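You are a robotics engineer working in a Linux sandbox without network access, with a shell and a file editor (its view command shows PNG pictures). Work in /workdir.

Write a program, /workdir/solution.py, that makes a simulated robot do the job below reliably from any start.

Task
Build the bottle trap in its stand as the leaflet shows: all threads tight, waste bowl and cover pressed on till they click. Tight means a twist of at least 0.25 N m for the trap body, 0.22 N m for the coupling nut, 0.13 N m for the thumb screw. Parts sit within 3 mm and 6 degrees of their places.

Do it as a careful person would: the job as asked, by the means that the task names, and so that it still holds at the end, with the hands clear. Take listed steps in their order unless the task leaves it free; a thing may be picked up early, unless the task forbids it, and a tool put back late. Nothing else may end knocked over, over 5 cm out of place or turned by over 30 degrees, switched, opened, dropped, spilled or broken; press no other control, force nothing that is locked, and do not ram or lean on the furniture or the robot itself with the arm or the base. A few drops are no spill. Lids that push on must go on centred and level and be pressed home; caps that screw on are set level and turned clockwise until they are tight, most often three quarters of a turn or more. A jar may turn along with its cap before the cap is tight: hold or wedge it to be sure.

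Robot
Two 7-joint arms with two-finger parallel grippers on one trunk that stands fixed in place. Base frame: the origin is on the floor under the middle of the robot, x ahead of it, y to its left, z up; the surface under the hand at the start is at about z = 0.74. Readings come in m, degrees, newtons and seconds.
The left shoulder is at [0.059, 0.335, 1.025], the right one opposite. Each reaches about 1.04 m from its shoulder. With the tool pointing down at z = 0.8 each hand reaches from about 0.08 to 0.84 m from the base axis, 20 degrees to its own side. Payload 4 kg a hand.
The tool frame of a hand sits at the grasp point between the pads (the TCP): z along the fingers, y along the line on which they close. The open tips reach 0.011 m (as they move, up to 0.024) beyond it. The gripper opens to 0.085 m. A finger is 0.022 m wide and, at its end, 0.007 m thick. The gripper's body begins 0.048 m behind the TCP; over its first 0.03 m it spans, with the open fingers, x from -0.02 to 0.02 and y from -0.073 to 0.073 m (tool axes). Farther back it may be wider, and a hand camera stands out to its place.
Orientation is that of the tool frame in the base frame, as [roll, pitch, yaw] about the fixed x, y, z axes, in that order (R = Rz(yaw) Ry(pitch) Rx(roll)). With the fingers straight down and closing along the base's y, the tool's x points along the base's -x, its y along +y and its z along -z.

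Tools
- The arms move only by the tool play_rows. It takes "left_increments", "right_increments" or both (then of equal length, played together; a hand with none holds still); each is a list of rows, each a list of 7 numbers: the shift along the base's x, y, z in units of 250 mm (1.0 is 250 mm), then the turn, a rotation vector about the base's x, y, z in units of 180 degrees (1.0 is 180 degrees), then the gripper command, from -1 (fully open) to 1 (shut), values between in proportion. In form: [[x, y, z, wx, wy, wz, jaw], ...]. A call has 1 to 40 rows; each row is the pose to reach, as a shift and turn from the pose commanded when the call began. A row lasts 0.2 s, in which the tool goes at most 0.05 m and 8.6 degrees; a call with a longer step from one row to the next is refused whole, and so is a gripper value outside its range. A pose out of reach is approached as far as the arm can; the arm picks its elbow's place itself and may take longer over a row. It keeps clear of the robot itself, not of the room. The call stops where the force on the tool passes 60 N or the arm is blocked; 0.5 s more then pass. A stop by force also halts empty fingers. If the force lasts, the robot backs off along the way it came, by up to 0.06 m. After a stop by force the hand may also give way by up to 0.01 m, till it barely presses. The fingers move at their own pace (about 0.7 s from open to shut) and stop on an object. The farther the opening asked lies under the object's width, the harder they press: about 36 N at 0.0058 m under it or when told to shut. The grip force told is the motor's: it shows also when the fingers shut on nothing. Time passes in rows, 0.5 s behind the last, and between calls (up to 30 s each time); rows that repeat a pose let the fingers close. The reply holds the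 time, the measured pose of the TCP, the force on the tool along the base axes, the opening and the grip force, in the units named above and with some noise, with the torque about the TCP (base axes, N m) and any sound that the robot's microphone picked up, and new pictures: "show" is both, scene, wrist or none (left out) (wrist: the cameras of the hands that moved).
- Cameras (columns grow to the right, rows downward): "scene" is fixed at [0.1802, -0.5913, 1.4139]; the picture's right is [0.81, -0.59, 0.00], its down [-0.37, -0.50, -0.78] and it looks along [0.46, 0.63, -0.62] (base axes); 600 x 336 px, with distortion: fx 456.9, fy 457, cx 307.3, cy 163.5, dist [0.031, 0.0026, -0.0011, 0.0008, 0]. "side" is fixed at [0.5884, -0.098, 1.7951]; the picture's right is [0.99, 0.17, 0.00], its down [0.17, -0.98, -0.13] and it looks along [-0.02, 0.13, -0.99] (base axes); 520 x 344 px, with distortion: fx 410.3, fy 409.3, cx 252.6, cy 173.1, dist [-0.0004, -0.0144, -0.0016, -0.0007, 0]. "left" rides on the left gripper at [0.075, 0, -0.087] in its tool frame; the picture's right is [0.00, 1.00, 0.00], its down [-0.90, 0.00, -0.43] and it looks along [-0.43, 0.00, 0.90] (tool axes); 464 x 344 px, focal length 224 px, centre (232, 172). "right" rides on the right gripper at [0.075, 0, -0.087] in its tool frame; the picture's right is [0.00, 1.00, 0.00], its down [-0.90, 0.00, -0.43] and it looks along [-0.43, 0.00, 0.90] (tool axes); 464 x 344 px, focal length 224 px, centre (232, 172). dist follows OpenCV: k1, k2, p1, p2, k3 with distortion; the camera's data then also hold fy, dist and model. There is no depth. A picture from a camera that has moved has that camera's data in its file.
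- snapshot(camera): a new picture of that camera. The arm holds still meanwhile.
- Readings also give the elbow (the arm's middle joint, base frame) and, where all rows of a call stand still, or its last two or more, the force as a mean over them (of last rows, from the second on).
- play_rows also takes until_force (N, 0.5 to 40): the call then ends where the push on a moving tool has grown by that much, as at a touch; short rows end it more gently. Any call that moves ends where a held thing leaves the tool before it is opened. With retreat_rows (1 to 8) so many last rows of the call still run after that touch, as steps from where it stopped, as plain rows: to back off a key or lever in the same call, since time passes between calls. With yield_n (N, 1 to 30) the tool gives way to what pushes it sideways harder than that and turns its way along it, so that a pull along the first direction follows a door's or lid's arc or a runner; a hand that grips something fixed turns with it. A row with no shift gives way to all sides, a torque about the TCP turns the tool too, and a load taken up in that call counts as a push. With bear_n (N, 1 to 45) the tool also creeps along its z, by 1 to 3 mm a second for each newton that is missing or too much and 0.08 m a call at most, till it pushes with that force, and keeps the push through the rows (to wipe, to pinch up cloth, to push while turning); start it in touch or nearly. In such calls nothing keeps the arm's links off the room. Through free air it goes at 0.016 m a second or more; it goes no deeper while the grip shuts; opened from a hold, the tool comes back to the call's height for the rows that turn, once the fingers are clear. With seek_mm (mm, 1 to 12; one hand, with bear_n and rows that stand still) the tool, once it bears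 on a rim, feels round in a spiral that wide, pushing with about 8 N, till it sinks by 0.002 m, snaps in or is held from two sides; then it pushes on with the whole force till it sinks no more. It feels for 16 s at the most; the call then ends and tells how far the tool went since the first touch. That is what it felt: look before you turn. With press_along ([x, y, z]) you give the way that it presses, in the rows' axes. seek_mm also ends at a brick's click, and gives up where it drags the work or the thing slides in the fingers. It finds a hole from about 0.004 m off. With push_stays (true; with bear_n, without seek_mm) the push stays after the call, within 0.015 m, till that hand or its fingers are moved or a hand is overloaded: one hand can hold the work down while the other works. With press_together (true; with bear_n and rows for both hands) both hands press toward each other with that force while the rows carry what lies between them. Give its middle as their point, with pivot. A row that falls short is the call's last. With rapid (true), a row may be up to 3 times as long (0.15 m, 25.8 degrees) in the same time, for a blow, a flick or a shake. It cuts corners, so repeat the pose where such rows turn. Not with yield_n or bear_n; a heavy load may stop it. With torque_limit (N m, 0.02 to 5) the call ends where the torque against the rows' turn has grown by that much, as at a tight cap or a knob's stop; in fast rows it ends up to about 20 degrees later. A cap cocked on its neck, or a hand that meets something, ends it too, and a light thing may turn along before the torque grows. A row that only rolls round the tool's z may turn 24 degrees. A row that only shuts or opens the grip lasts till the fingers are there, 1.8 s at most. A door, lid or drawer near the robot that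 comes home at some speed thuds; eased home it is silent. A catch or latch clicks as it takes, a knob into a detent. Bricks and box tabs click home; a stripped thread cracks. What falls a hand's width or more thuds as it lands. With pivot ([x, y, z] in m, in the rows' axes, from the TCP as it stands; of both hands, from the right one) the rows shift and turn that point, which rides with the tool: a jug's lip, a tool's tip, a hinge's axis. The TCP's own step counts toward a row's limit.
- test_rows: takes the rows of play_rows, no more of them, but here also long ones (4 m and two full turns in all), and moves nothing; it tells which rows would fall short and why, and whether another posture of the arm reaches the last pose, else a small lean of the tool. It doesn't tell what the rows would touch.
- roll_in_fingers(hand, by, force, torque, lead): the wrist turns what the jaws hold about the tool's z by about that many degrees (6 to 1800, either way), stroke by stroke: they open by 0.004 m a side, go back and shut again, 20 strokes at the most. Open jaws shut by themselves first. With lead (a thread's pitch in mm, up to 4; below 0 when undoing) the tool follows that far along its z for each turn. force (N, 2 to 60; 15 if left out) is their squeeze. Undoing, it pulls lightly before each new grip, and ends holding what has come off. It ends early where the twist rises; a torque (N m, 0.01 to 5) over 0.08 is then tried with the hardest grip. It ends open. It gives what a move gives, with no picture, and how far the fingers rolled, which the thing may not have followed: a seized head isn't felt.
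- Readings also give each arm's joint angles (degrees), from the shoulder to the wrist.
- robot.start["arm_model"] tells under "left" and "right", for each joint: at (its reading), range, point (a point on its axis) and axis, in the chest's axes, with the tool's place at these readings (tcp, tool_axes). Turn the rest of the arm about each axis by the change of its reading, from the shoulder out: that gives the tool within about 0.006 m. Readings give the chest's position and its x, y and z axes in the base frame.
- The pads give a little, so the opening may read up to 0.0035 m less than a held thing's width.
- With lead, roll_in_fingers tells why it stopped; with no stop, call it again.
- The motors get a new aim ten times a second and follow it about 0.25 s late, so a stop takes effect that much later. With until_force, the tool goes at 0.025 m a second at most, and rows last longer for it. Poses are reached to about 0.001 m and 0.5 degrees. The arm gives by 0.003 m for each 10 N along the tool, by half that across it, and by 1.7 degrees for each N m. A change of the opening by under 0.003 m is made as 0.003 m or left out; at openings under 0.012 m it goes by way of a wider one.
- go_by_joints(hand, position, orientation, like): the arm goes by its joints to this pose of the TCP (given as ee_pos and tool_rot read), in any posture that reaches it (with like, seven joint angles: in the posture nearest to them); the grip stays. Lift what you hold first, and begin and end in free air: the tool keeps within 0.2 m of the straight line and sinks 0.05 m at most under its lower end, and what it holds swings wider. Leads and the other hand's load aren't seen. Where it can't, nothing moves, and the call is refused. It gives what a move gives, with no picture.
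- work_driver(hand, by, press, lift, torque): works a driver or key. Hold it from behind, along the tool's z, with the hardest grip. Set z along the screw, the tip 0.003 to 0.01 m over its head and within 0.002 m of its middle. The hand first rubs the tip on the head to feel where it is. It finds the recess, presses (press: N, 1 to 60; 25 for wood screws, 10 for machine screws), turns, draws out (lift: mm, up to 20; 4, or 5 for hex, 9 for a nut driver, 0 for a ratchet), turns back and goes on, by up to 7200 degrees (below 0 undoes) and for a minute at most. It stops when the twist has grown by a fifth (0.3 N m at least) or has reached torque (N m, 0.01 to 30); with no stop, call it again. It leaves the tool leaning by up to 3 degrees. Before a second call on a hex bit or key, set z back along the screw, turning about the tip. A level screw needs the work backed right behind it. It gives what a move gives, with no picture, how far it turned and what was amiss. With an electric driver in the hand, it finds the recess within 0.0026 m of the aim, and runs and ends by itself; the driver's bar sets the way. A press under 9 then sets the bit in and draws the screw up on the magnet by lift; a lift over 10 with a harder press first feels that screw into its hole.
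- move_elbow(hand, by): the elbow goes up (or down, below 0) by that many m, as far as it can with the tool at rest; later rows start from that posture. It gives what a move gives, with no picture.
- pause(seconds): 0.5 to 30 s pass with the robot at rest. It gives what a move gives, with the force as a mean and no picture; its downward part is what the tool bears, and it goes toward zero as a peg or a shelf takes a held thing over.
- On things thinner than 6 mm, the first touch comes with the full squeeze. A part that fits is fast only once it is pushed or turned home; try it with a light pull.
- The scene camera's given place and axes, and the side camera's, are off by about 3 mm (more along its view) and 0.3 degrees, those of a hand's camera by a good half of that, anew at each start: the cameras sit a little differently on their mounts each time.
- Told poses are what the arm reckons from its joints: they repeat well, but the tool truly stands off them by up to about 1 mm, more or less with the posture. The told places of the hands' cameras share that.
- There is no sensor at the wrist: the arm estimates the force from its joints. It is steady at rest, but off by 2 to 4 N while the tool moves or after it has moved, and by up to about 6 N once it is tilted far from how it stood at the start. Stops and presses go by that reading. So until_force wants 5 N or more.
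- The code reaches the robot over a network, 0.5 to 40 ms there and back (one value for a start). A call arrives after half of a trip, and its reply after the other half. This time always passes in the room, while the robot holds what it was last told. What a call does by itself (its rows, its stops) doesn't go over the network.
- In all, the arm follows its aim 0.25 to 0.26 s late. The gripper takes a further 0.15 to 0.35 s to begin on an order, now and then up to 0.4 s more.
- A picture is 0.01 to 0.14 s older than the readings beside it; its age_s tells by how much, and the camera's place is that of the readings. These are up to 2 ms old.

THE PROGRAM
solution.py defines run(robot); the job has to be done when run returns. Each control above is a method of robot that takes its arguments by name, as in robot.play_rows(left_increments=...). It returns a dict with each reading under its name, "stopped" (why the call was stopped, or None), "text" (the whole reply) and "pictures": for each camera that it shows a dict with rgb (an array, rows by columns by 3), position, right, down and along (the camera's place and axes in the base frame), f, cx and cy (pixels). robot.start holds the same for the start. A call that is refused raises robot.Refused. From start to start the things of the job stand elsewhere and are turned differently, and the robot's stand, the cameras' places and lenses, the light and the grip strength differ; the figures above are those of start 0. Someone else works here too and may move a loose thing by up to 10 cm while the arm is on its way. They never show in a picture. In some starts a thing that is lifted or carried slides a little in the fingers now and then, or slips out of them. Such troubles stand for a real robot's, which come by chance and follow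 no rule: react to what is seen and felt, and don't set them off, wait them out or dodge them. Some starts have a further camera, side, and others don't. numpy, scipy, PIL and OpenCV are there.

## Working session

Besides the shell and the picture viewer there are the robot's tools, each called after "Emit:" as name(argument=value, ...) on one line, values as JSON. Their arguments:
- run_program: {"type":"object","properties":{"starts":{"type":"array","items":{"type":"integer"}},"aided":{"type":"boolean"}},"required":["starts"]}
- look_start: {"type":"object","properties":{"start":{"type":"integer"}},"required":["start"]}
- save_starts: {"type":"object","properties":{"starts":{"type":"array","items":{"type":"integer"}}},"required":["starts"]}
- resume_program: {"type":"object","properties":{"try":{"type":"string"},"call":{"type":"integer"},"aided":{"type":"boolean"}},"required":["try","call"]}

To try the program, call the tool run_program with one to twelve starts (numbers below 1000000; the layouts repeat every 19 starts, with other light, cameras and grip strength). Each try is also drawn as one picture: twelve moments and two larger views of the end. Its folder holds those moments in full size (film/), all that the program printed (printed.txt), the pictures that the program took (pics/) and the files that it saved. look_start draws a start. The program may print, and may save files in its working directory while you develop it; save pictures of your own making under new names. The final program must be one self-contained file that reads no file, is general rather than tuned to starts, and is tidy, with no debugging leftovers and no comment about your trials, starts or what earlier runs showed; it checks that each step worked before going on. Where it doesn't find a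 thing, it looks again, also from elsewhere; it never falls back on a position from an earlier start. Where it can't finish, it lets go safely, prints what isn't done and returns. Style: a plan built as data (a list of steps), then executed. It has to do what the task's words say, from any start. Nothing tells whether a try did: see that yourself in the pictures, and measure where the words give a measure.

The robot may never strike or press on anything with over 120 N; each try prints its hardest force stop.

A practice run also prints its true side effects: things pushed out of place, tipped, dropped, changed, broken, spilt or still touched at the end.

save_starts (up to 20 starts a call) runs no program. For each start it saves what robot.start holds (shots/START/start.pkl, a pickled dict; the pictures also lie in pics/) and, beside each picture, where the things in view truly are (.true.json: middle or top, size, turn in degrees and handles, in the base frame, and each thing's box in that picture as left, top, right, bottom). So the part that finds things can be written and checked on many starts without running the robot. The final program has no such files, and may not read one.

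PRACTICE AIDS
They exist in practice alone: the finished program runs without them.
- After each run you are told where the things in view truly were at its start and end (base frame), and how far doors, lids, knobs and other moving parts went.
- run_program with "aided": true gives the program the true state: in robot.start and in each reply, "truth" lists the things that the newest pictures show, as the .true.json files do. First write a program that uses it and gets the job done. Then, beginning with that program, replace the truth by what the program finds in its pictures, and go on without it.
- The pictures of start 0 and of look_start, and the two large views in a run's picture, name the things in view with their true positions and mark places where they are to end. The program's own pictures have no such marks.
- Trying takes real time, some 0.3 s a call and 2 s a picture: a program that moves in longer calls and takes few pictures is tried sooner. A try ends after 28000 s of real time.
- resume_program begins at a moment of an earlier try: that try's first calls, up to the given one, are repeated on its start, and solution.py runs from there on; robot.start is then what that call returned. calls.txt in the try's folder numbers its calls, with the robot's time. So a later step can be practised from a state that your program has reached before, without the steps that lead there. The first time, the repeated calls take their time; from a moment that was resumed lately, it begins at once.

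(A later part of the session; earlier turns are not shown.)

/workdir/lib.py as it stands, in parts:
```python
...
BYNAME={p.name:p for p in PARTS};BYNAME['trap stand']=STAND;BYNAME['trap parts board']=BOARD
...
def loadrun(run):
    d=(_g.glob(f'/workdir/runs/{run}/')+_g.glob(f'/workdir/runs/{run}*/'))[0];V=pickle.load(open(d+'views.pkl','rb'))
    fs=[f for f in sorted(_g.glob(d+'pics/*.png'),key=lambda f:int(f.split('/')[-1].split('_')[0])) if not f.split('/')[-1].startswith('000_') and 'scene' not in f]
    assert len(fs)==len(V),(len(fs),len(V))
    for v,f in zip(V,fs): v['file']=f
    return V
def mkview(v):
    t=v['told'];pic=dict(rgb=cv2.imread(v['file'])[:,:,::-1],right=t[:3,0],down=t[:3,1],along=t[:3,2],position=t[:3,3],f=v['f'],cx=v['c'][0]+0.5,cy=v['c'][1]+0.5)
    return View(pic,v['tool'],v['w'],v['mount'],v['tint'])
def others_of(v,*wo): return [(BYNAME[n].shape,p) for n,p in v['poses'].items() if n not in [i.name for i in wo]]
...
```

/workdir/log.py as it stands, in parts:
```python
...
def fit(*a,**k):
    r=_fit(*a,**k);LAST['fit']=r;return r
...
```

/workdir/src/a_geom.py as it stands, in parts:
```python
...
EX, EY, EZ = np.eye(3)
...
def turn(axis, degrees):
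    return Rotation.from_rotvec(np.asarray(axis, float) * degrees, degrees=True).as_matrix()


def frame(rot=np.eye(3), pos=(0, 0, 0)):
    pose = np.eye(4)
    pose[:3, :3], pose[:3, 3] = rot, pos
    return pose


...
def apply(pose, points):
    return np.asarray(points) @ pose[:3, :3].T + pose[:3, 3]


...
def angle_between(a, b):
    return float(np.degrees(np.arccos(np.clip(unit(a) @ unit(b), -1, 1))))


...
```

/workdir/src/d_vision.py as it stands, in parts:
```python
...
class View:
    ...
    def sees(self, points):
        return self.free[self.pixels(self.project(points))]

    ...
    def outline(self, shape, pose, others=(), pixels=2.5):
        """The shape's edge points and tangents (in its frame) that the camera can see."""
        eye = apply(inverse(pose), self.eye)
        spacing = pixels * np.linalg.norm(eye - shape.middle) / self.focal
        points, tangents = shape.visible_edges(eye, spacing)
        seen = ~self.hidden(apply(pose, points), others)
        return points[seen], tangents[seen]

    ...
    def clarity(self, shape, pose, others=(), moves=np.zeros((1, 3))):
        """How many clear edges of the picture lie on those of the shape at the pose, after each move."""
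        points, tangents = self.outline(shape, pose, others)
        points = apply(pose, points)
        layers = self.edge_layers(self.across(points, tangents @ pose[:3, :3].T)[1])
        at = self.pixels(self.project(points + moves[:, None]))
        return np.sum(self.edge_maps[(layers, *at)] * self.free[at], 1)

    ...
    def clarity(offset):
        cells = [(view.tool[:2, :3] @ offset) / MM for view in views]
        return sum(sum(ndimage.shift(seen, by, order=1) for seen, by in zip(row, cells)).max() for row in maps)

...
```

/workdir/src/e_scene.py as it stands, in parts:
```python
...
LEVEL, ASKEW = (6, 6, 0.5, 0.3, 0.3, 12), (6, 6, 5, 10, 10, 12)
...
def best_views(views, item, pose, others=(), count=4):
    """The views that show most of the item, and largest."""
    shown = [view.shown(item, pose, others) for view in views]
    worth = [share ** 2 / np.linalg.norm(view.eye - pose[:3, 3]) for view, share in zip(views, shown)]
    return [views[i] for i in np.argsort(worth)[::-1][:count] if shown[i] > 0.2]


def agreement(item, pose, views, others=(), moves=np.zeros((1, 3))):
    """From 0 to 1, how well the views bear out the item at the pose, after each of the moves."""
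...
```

View /workdir/v/a.png

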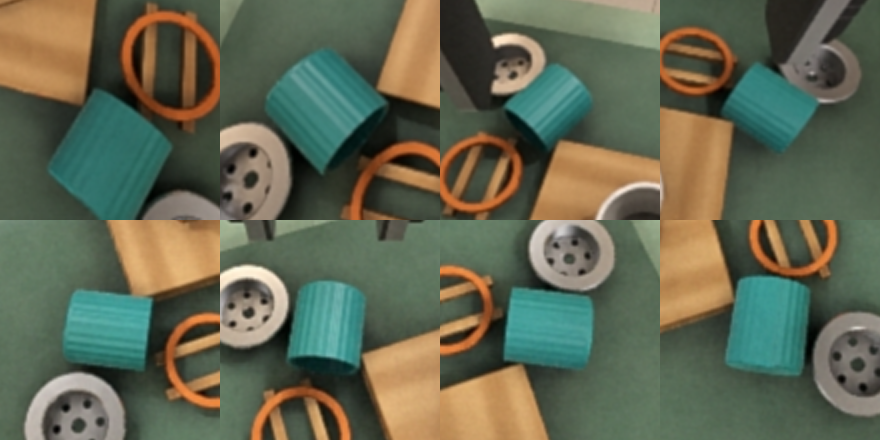

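```bash
cd /workdir; cat > q4.py <<'EOF'
from lib import *
def surplus(item,pose,views,others,base):
    return sum(w.clarity(item.shape,pose,others)[0]-base*np.sum(w.sees(apply(pose,w.outline(item.shape,pose,others)[0]))) for w in views)
def test(run,c0,c1,name,flipped):
    V=loadrun(run);item=BYNAME[name];vs=[v for v in V if c0<=v['call']<=c1];nx=[v for v in V if v['call']>c1 and name in v['poses']][0]
    P=nx['poses'][name];views=[mkview(v) for v in vs];oth=others_of(nx,item);views=best_views(views,item,P,oth)
    Q=P@frame(turn(EX,180),EZ*item.height)
    if flipped: P,Q=Q,P
    P,Q=(fit(item.shape,p,views,LEVEL,oth) for p in (P,Q))
    print(run,c1,name,'axis %.0f'%angle_between(P[:3,2],EZ),len(views),'agree %.2f %.2f'%tuple(agreement(item,p,views,oth)[0] for p in (P,Q)),' surplus',[('%.0f'%(surplus(item,P,views,oth,b)-surplus(item,Q,views,oth,b))) for b in (0,0.1,0.2,0.3)],'of %.0f'%surplus(item,P,views,oth,0))
test('060_start12',144,159,'hair sieve',True);test('060_start12',160,173,'hair sieve',False);test('060_start12',174,186,'hair sieve',True);test('060_start12',187,199,'hair sieve',False)
test('060_start16',124,138,'hair sieve',True);test('060_start16',188,201,'hair sieve',False);test('060_start16',250,264,'hair sieve',False)
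test('060_start17',141,157,'hair sieve',False)
for r in ('060_start12','060_start13','060_start14','060_start16','059_start1','058_start8'):
    for n in ('hair sieve','coupling nut'): test(r,10,40,n,False)
test('060_start14',870,886,'waste bowl',False)
EOF
python q4.py
```

```text
060_start12 159 hair sieve axis 90 4 agree 0.79 0.79  surplus ['42', '36', '29', '23'] of 269
060_start12 173 hair sieve axis 90 4 agree 0.83 0.81  surplus ['41', '37', '33', '29'] of 354
060_start12 186 hair sieve axis 90 4 agree 0.81 0.81  surplus ['-26', '-22', '-19', '-15'] of 304
060_start12 199 hair sieve axis 90 4 agree 0.83 0.81  surplus ['43', '39', '34', '30'] of 354
060_start16 138 hair sieve axis 0 4 agree 0.77 0.83  surplus ['193', '171', '148', '126'] of 484
060_start16 201 hair sieve axis 180 4 agree 0.86 0.68  surplus ['-43', '-20', '2', '25'] of 310
060_start16 264 hair sieve axis 0 4 agree 0.77 0.84  surplus ['192', '169', '146', '124'] of 490
060_start17 157 hair sieve axis 90 4 agree 0.81 0.83  surplus ['-76', '-66', '-57', '-48'] of 292
060_start12 40 hair sieve axis 0 4 agree 0.73 0.76  surplus ['174', '151', '129', '106'] of 431
060_start12 40 coupling nut axis 0 4 agree 0.59 0.39  surplus ['14', '22', '30', '38'] of 214
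060_start13 40 hair sieve axis 0 4 agree 0.66 0.70  surplus ['145', '125', '105', '85'] of 363
060_start13 40 coupling nut axis 0 4 agree 0.73 0.50  surplus ['20', '25', '31', '37'] of 203
060_start14 40 hair sieve axis 0 4 agree 0.69 0.77  surplus ['159', '136', '114', '91'] of 425
060_start14 40 coupling nut axis 0 4 agree 0.70 0.46  surplus ['49', '58', '67', '75'] of 336
060_start16 40 hair sieve axis 0 4 agree 0.73 0.78  surplus ['151', '129', '107', '85'] of 415
060_start16 40 coupling nut axis 0 4 agree 0.67 0.49  surplus ['6', '16', '27', '38'] of 266
059_start1 40 hair sieve axis 0 4 agree 0.58 0.61  surplus ['122', '101', '80', '59'] of 328
059_start1 40 coupling nut axis 0 3 agree 0.50 0.40  surplus ['-11', '-6', '-0', '5'] of 155
058_start8 40 hair sieve axis 0 4 agree 0.78 0.84  surplus ['188', '165', '142', '119'] of 480
058_start8 40 coupling nut axis 0 4 agree 0.83 0.58  surplus ['100', '111', '123', '134'] of 475
060_start14 886 waste bowl axis 76 4 agree 0.68 0.45  surplus ['267', '272', '276', '280'] of 560
```

```bash
cd /workdir; wc -l src/*.py; cat src/a_geom.py src/b_parts.py src/c_hand.py
```

```text
   229 src/a_geom.py
    94 src/b_parts.py
    70 src/c_hand.py
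   268 src/d_vision.py
   273 src/e_scene.py
   204 src/f_arm.py
   435 src/g_job.py
   392 src/h_build.py
    68 src/i_plan.py
  2033 total
import itertools
from contextlib import contextmanager
from dataclasses import dataclass, replace
from functools import cached_property, lru_cache, partial

import cv2
import numpy as np
from scipy import ndimage, optimize
from scipy.spatial.transform import Rotation

MM = 0.001
EX, EY, EZ = np.eye(3)


# ---------------------------------------------------------------- frames

def turn(axis, degrees):
    return Rotation.from_rotvec(np.asarray(axis, float) * degrees, degrees=True).as_matrix()


def frame(rot=np.eye(3), pos=(0, 0, 0)):
    pose = np.eye(4)
    pose[:3, :3], pose[:3, 3] = rot, pos
    return pose


def shift(x=0.0, y=0.0, z=0.0):
    return frame(pos=(x, y, z))


def inverse(pose):
    return frame(pose[:3, :3].T, -pose[:3, :3].T @ pose[:3, 3])


def apply(pose, points):
    return np.asarray(points) @ pose[:3, :3].T + pose[:3, 3]


def rotation_vector(rot):
    return Rotation.from_matrix(rot).as_rotvec(degrees=True)


def unit(vector):
    return vector / np.maximum(np.linalg.norm(vector, axis=-1, keepdims=True), 1e-12)


def angle_between(a, b):
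    return float(np.degrees(np.arccos(np.clip(unit(a) @ unit(b), -1, 1))))


def heading(vector):
    return float(np.degrees(np.arctan2(vector[1], vector[0])))


def wrap(degrees, period=360.0):
    return (degrees + period / 2) % period - period / 2


def turned_about(pose, point, rot):
    return frame(rot, point - rot @ point) @ pose


def blend(start, end, share):
    rot = Rotation.from_rotvec(rotation_vector(end[:3, :3] @ start[:3, :3].T) * share, degrees=True).as_matrix()
    return frame(rot @ start[:3, :3], start[:3, 3] + share * (end[:3, 3] - start[:3, 3]))


def gap(a, b):
    """Distance and angle between two poses."""
    return np.linalg.norm(a[:3, 3] - b[:3, 3]), np.linalg.norm(rotation_vector(a[:3, :3] @ b[:3, :3].T))


# ---------------------------------------------------------------- shapes

class Solid:
    """A turned solid, or a regular prism, from its counter-clockwise (radius, height) outline in mm."""

    CELL = 0.25 * MM

    def __init__(self, outline, sides=0, pose=np.eye(4)):
        self.outline = np.array(outline, float) * MM
        self.sides, self.pose, self.to_local = sides, pose, np.linalg.inv(pose)
        cells = np.round(self.outline / self.CELL).astype(np.int32) + 8
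        cells[cells[:, 0] == 8, 0] = 0
        section = np.zeros(cells.max(0)[::-1] + 8, np.uint8)
        cv2.fillPoly(section, [cells], 1)
        self.section = cv2.erode(section, np.ones((4, 4), np.uint8)).astype(bool)

    def contains(self, points):
        x, y, z = np.moveaxis(apply(self.to_local, points), -1, 0)
        radius = np.hypot(x, y)
        if self.sides:
            step = 2 * np.pi / self.sides
            radius = radius * np.cos((np.arctan2(y, x) + step / 2) % step - step / 2)
        rows, cols = self.section.shape
        return self.section[np.clip((z / self.CELL + 8.5).astype(int), 0, rows - 1),
                            np.minimum((radius / self.CELL + 8.5).astype(int), cols - 1)]

    def ring(self, radius, height, angles):
        if self.sides:
            step = 2 * np.pi / self.sides
            facing = np.round(angles / step) * step
            radius = radius / np.cos(angles - facing)
        else:
            facing = angles
        flat = np.zeros_like(angles)
        return (np.stack([radius * np.cos(angles), radius * np.sin(angles), flat + height], -1),
                np.stack([-np.sin(facing), np.cos(facing), flat], -1))

    def edges(self, eye, spacing):
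        """Points and tangents of the creases and of the outline as seen from the eye."""
        ex, ey, ez = apply(self.to_local, eye)
        found = []
        for (r0, z0), (r1, z1) in zip(self.outline, np.roll(self.outline, -1, 0)):
            if r0 > 0:
                count = max(8, int(2 * np.pi * r0 / spacing))
                found.append(self.ring(r0, z0, (np.arange(count) + 0.5) * 2 * np.pi / count))
            if z1 - z0 < 2.4 * MM or min(r0, r1) <= 0:
                continue
            if self.sides:
                angles = (np.arange(self.sides) + 0.5) * 2 * np.pi / self.sides
            else:
                cosine = (r0 + (r1 - r0) / (z1 - z0) * (ez - z0)) / max(np.hypot(ex, ey), 1e-9)
                if abs(cosine) >= 1:
                    continue
                angles = np.arctan2(ey, ex) + np.arccos(cosine) * np.array([-1, 1])
            count = max(1, int((z1 - z0) / spacing))
            share = (np.arange(count)[:, None] + 0.5) / count
            for low, high in zip(self.ring(r0, z0, angles)[0], self.ring(r1, z1, angles)[0]):
                found.append((low + share * (high - low), np.tile(unit(high - low), (count, 1))))
        points, tangents = (np.concatenate(column) for column in zip(*found))
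        return apply(self.pose, points), tangents @ self.pose[:3, :3].T

    def surface(self, spacing):
        points = []
        for start, end in zip(self.outline, np.roll(self.outline, -1, 0)):
            count = max(1, int(round(np.linalg.norm(end - start) / spacing)))
            for radius, height in start + (end - start) * np.arange(count)[:, None] / count:
                around = max(1, int(np.ceil(2 * np.pi * radius / spacing)))
                points.append(self.ring(radius, height, np.arange(around) * 2 * np.pi / around)[0])
        return apply(self.pose, np.concatenate(points))


class Hoop(Solid):
    """A ring with a well rounded section, from its radii and its height in mm."""

    def __init__(self, inner, outer, height):
        self.middle, self.half = np.array([[outer + inner, height], [outer - inner, height]]) / 2
        super().__init__(self.farthest(np.array([turn(EZ, angle)[:2, 0] for angle in range(0, 360, 45)])))

    def farthest(self, directions):
        """The points of the section that lie farthest out in these directions."""
        along = unit(directions * self.half).round(6)
        return self.middle + self.half * np.sign(along) * np.abs(along) ** 0.55

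    def edges(self, eye, spacing):
        angles = np.linspace(0, 2 * np.pi, max(8, int(2 * np.pi * self.middle[0] * MM / spacing)), endpoint=False)
        sight = np.c_[eye[0] * np.cos(angles) + eye[1] * np.sin(angles), 0 * angles + eye[2]] / MM - self.middle
        normals = sight[:, ::-1] * (1, -1)
        return self.ring(*self.farthest(np.concatenate([normals, -normals])).T * MM, np.tile(angles, 2))


class Box:
    """A box between two corners given in mm."""

    def __init__(self, low, high):
        self.low, self.high = np.array(low, float) * MM, np.array(high, float) * MM

    def contains(self, points):
        return np.all((points > self.low + 0.3 * MM) & (points < self.high - 0.3 * MM), -1)

    def edges(self, eye, spacing):
        points, tangents = [], []
        for axis in range(3):
            count = max(1, int((self.high - self.low)[axis] / spacing))
            for corner in itertools.product(*[(self.low[i], self.high[i]) if i != axis else (0,) for i in range(3)]):
                along = self.low[axis] + (self.high - self.low)[axis] * (np.arange(count) + 0.5) / count
                points.append(np.array(corner) + along[:, None] * np.eye(3)[axis])
                tangents.append(np.tile(np.eye(3)[axis], (count, 1)))
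        return np.concatenate(points), np.concatenate(tangents)

    def surface(self, spacing):
        ticks = [np.linspace(a, b, int(np.ceil((b - a) / spacing)) + 1) for a, b in zip(self.low, self.high)]
        points = np.stack(np.meshgrid(*ticks), -1).reshape(-1, 3)
        return points[~self.contains(points)]


class Shape:
    """A union of solids."""

    def __init__(self, *solids):
        self.solids = solids
        self.cloud = np.concatenate([solid.surface(4 * MM) for solid in solids])
        self.middle = (self.cloud.min(0) + self.cloud.max(0)) / 2
        self.reach = np.linalg.norm(self.cloud - self.middle, axis=1).max()
        self.samples = self.cloud[np.linspace(0, len(self.cloud) - 1, 97).astype(int)]

    def contains(self, points):
        return np.any([solid.contains(points) for solid in self.solids], 0)

    def hides(self, points, eye, step=1.0 * MM):
        """Which points lie behind this shape as seen from the eye, all in the shape's frame."""
        hidden = np.zeros(len(points), bool)
        rays = unit(eye - points)
        nearest = np.sum((self.middle - points) * rays, 1)
        chord = self.reach ** 2 - np.sum((self.middle - points) ** 2, 1) + nearest ** 2
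        close = (chord > 0) & (nearest + np.sqrt(np.abs(chord)) > 0)
        if close.any():
            first = np.maximum(nearest - np.sqrt(np.abs(chord)), 0.6 * MM)[close]
            length = (nearest + np.sqrt(np.abs(chord)))[close] - first
            travel = first[:, None] + np.arange(0, max(length.max(), step), step)
            samples = points[close, None] + travel[..., None] * rays[close, None]
            hidden[close] = self.contains(samples.astype(np.float32)).any(1)
        return hidden

    def visible_edges(self, eye, spacing):
        points, tangents = (np.concatenate(column) for column in zip(*[s.edges(eye, spacing) for s in self.solids]))
        seen = ~self.hides(points, eye)
        return points[seen], tangents[seen]

    def settled(self, down):
        """The pose in which the shape comes to rest at height 0 when it is set down this way round."""
        arms, basis = self.cloud - self.cloud.mean(0), np.eye(3)[np.abs(down) < 0.5]
        if not down[2]:
            lean = optimize.minimize(lambda lean: (arms @ unit(down + lean @ basis)).max(), [0, 0], method="Nelder-Mead",
                                     options={"initial_simplex": [[0.05, 0.05], [-0.05, 0.05], [0, -0.05]]}).x
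            down = unit(down + lean @ basis)
        rot = turn(unit(np.cross(down, -EZ)) if down[2] < 1 else EX, angle_between(down, -EZ))
        return frame(rot, -EZ * (self.cloud @ rot[2]).min())
# ---------------------------------------------------------------- the kit (lengths in mm)

def tube(inner, outer, height, foot=0.0):
    return [(inner, foot), (outer, foot), (outer, foot + height), (inner, foot + height)]


def turned(*outline):
    return Shape(Solid(outline))


def rails(x, y):
    return [Box((x - 34, y + side * 12 - 3.3, 0), (x + 34, y + side * 12 + 3.3, 7)) for side in (-1, 1)]


@dataclass(frozen=True, eq=False)
class Item:
    """A piece of the kit. Its frame has the origin under its foot and z along its axis."""

    name: str
    colour: str
    shape: Shape
    width: float = 0.0       # across the place where it is gripped
    grip: float = 0.0        # of the finger tips above its foot
    foot_grip: float = 0.0   # the same, when it stands on its head and is taken by its foot
    seat: float = 0.0        # of its foot above the board, once it is home
    proud: float = 0.0       # how far above the seat it rests before it is screwed or pressed home
    period: float = 0.0      # degrees after which it looks the same again; 0 if it is round
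    soft: bool = False       # a rubber ring, which is fitted by its wall

    @property
    def height(self):
        return self.shape.cloud[:, 2].max()

    @property
    def is_ring(self):
        return self.height < 10 * MM

    def span(self, height, reach):
        """Its greatest width within some reach of a height, in mm."""
        points = self.shape.solids[0].surface(2 * MM)
        return round(2 * np.hypot(*points[np.abs(points[:, 2] - height) <= reach, :2].T).max(initial=0) / MM, 1)

    @cached_property
    def rests(self):
        """The ways it can lie on a level surface: upright, on a side, upside down; a ring also on its rails."""
        if self.is_ring:
            return [shift(z=RAIL_HEIGHT), np.eye(4)]
        side = self.shape.settled(EY)
        sides = [side] if abs(side[2, 2]) < 0.99 else []
        if self.period == 360:
            sides += [side @ frame(turn(EZ, -roll)) for roll in (102, 204)]
        return [np.eye(4), *sides, self.shape.settled(EZ)]


TABLE_HEIGHT, BOARD_THICKNESS, RAIL_HEIGHT = 0.74, 16 * MM, 7 * MM
BOARD_HALF_SIZE = np.array([145, 360]) * MM
SCREW_PEG = shift(5 * MM, -220 * MM)
FIXTURES = Shape(*rails(95, 130), *rails(-85, 220), *rails(-85, 305), *rails(5, -130), *rails(95, -130),
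                 Solid(tube(0, 12, 22), pose=shift(5 * MM, 220 * MM)), Solid(tube(3.4, 9, 15), pose=SCREW_PEG))
BOARD = Item("parts board", "board", Shape(Box((-145, -360, -16), (145, 360, 0)), *FIXTURES.solids), period=360)
STAND = Item("stand", "wood", Shape(Box((-70, -80, 0), (70, 80, 20)),
                                    Solid(tube(25.8, 36, 14, 20), 6, frame(turn(EZ, 90)))), period=180)

CUP = Item("trap cup", "white", Shape(
    Solid([(0, 15.4), (29.6, 15.4), (29.6, 40.6), (26.1, 40.6), (26.1, 58), (23.3, 58), (23.3, 19), (0, 19)]),
    Solid(tube(0, 25.2, 15.4), 6, frame(turn(EZ, 90)))), width=52, grip=44, foot_grip=28, seat=20, period=60)
SIEVE = Item("hair sieve", "teal", turned((0, 0), (22.5, 0), (22.5, 49), (19.4, 49), (19.4, 2), (0, 2)),
             width=44.8, grip=40.5, foot_grip=15, seat=39)
SEAL = Item("cup seal", "black", Shape(Hoop(26.6, 30, 5)), grip=1.5, seat=60.4, soft=True)
BODY = Item("trap body", "white", Shape(
    Solid([(27, 0), (29.7, 0), (29.7, 62.5), (27.4, 64.5), (20.9, 64.5), (20.9, 76), (16.6, 76), (16.6, 60), (27, 60)]),
    Solid(tube(13, 16, 42.5, 27), pose=frame(turn(EY, 90), (0, 0, 43 * MM)))),
    width=42, grip=66, foot_grip=20, seat=65, proud=6, period=360)
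PIPE = Item("dip pipe", "grey", turned((13.3, 0), (15.8, 0), (15.8, 71.6), (19.3, 71.6), (19.3, 74.6), (15.8, 74.6),
                                       (15.8, 127), (13.3, 127)), width=32, grip=98, foot_grip=25, seat=69.4)
WASHER = Item("pipe washer", "red", Shape(Hoop(16.5, 20.5, 7)), grip=2.7, seat=144, soft=True)
SLIP_RING = Item("slip ring", "blue", Shape(Hoop(16.6, 20.5, 5)), width=40.8, grip=0.5, seat=151)
NUT = Item("coupling nut", "white", turned((22.2, 0), (25.3, 0), (25.3, 29), (17.2, 29), (17.2, 26.2), (22.2, 26.2)),
           width=50.8, grip=13, foot_grip=15, seat=131, proud=6)
BOWL = Item("waste bowl", "white", turned(
    (16.3, 0), (20, 0), (20, 19.2), (25.7, 19.2), (25.7, 36.7), (29.9, 36.7), (29.9, 40.5), (24.2, 40.5), (24.2, 48),
    (22.1, 48), (22.1, 22), (6.5, 22), (6.5, 29.5), (3.3, 29.5), (3.3, 18), (16.3, 18)),
    width=48.4, grip=41.5, foot_grip=15, seat=178, proud=1.2)
GASKET = Item("waste gasket", "orange", Shape(Hoop(24.9, 30, 5)), grip=1.7, seat=218.4, soft=True)
FIBRE_WASHER = Item("fibre washer", "yellow", Shape(Hoop(24.7, 30, 4)), width=59.6, grip=0.5, seat=223.2)
STRAINER = Item("waste strainer", "steel", turned(
    (3.7, 0), (21.3, 0), (21.3, 16.1), (29.7, 16.1), (29.7, 18.5), (19.1, 18.5), (19.1, 2.2), (3.7, 2.2)),
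    width=59.2, grip=12, foot_grip=11, seat=211.2)
SCREW = Item("thumb screw", "brass", turned((0, 0), (2.7, 0), (2.7, 13.2), (8.8, 13.2), (8.8, 43), (0, 43)),
             width=17.6, grip=30, foot_grip=22, seat=202, proud=6)
COVER = Item("waste cover", "steel", turned(
    (9.3, 0), (13.8, 0), (13.8, 11.2), (29, 11.2), (29, 15.7), (25.9, 18.8), (0, 18.8), (0, 11.2), (9.3, 11.2)),
    width=57.6, grip=9, foot_grip=9, seat=233.6, proud=1.6)
PARTS = (CUP, SIEVE, SEAL, BODY, PIPE, WASHER, SLIP_RING, NUT, BOWL, GASKET, FIBRE_WASHER, STRAINER, SCREW, COVER)
# ---------------------------------------------------------------- the hand (tool frame)

FULL_OPENING, PAD_HALF_WIDTH, JAW_ROOM = 0.085, 11 * MM, 10 * MM
DOWN = np.diag([-1.0, 1.0, -1.0])
HAND_BULK = Shape(Box((-45, -76, -360), (98, 76, -25)))


def tip_reach(opening):
    """How far the finger tips reach beyond the tool's origin at this opening."""
    sine = 0.643 - (FULL_OPENING - opening) / 2 / 0.05715
    return 0.011 + 0.05715 * (np.sqrt(1 - sine ** 2) - 0.766)


def tool_rotation(yaw, pitch=0.0):
    """Fingers down, camera opposite to the yaw heading; the pitch swings the fingers toward that heading."""
    return turn(EZ, yaw) @ turn(EY, -pitch) @ DOWN


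def hand_boxes(opening):
    """Boxes that enclose the hand and the wrist; the first two are the pads."""
    y, z = opening / 2 / MM, tip_reach(opening) / MM
    fingers = [(11, y, y + 7, z - 37.5, z), (8, y, y + 15, z - 10, z - 4), (8, y, y + 19, z - 17, z - 10),
               (12, y, y + 25, z - 26, z - 17), (18, y, y + 33, z - 45, z - 26),
               (20, max(y - 8, 0), min(y + 45, 76), z - 62, z - 42), (20, 0, 76, -92, z - 60)]
    boxes = [Box((-x, min(s * y0, s * y1), z0), (x, max(s * y0, s * y1), z1))
             for x, y0, y1, z0, z1 in fingers for s in (-1, 1)]
    return boxes + [Box((-20, -42, -100), (20, 42, -48)), Box((-55, -20, -121), (-30, 20, -81)),
                    Box((62, -25, -115), (98, 25, -81)), Box((38, -20, -125), (75, 20, -100)),
                    Box((35, -45, -177), (85, 45, -128)), Box((-42, -42, -360), (42, 42, -97))]


@lru_cache
def hand_cloud(opening):
    """Points on the hand, closer together on the fingers."""
    return np.concatenate([box.surface((5 if i < 10 else 12) * MM) for i, box in enumerate(hand_boxes(opening))])


@dataclass(frozen=True, eq=False)
class Grasp:
    """A way to hold a part: the tool's pose in the part's frame, the width between the pads, and how poor a way it is."""

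    tool: np.ndarray
    width: float
    cost: float = 0.0

    @property
    def opening(self):
        return self.width + JAW_ROOM


def clasp(width, grip, spin=0.0, pitch=0.0, deepest=np.inf):
    """A grasp across a part's axis, with the pads' lowest corner at the grip height, at most so deep past the axis."""
    cosine, sine, reach = np.cos(np.radians(pitch)), np.sin(np.radians(abs(pitch))), tip_reach(width)
    past_axis = min(max(PAD_HALF_WIDTH * (2 * cosine - max(0, 1 - abs(pitch) / 30)), 10 * MM), deepest)
    along = (past_axis - reach * sine - PAD_HALF_WIDTH * abs(cosine)) * np.sign(pitch)
    tool = frame(tool_rotation(0, pitch), (along, 0, grip + reach * cosine + PAD_HALF_WIDTH * sine))
    return Grasp(frame(turn(EZ, spin)) @ tool, width)


def pinch(width, grip, spin, pitch, aside=0.0, roll=0.0):
    """A grasp with the middle of the finger tips at the grip height, this far aside from the part's axis."""
    tips = frame(turn(EX, roll) @ tool_rotation(0, pitch), (0, aside, grip))
    return Grasp(frame(turn(EZ, spin)) @ tips @ shift(z=-tip_reach(width)), width)


def wall_pinch(ring, grip, spin, pitch, side, roll=0.0):
    """A grasp with one finger inside the ring; the flat pad bridges the inner curve."""
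    outer, inner = ring.shape.solids[0].outline[[0, 4], 0]
    width = outer - np.sqrt(inner ** 2 - PAD_HALF_WIDTH ** 2)
    return pinch(width, grip, spin, pitch, side * (outer - width / 2), roll)
```

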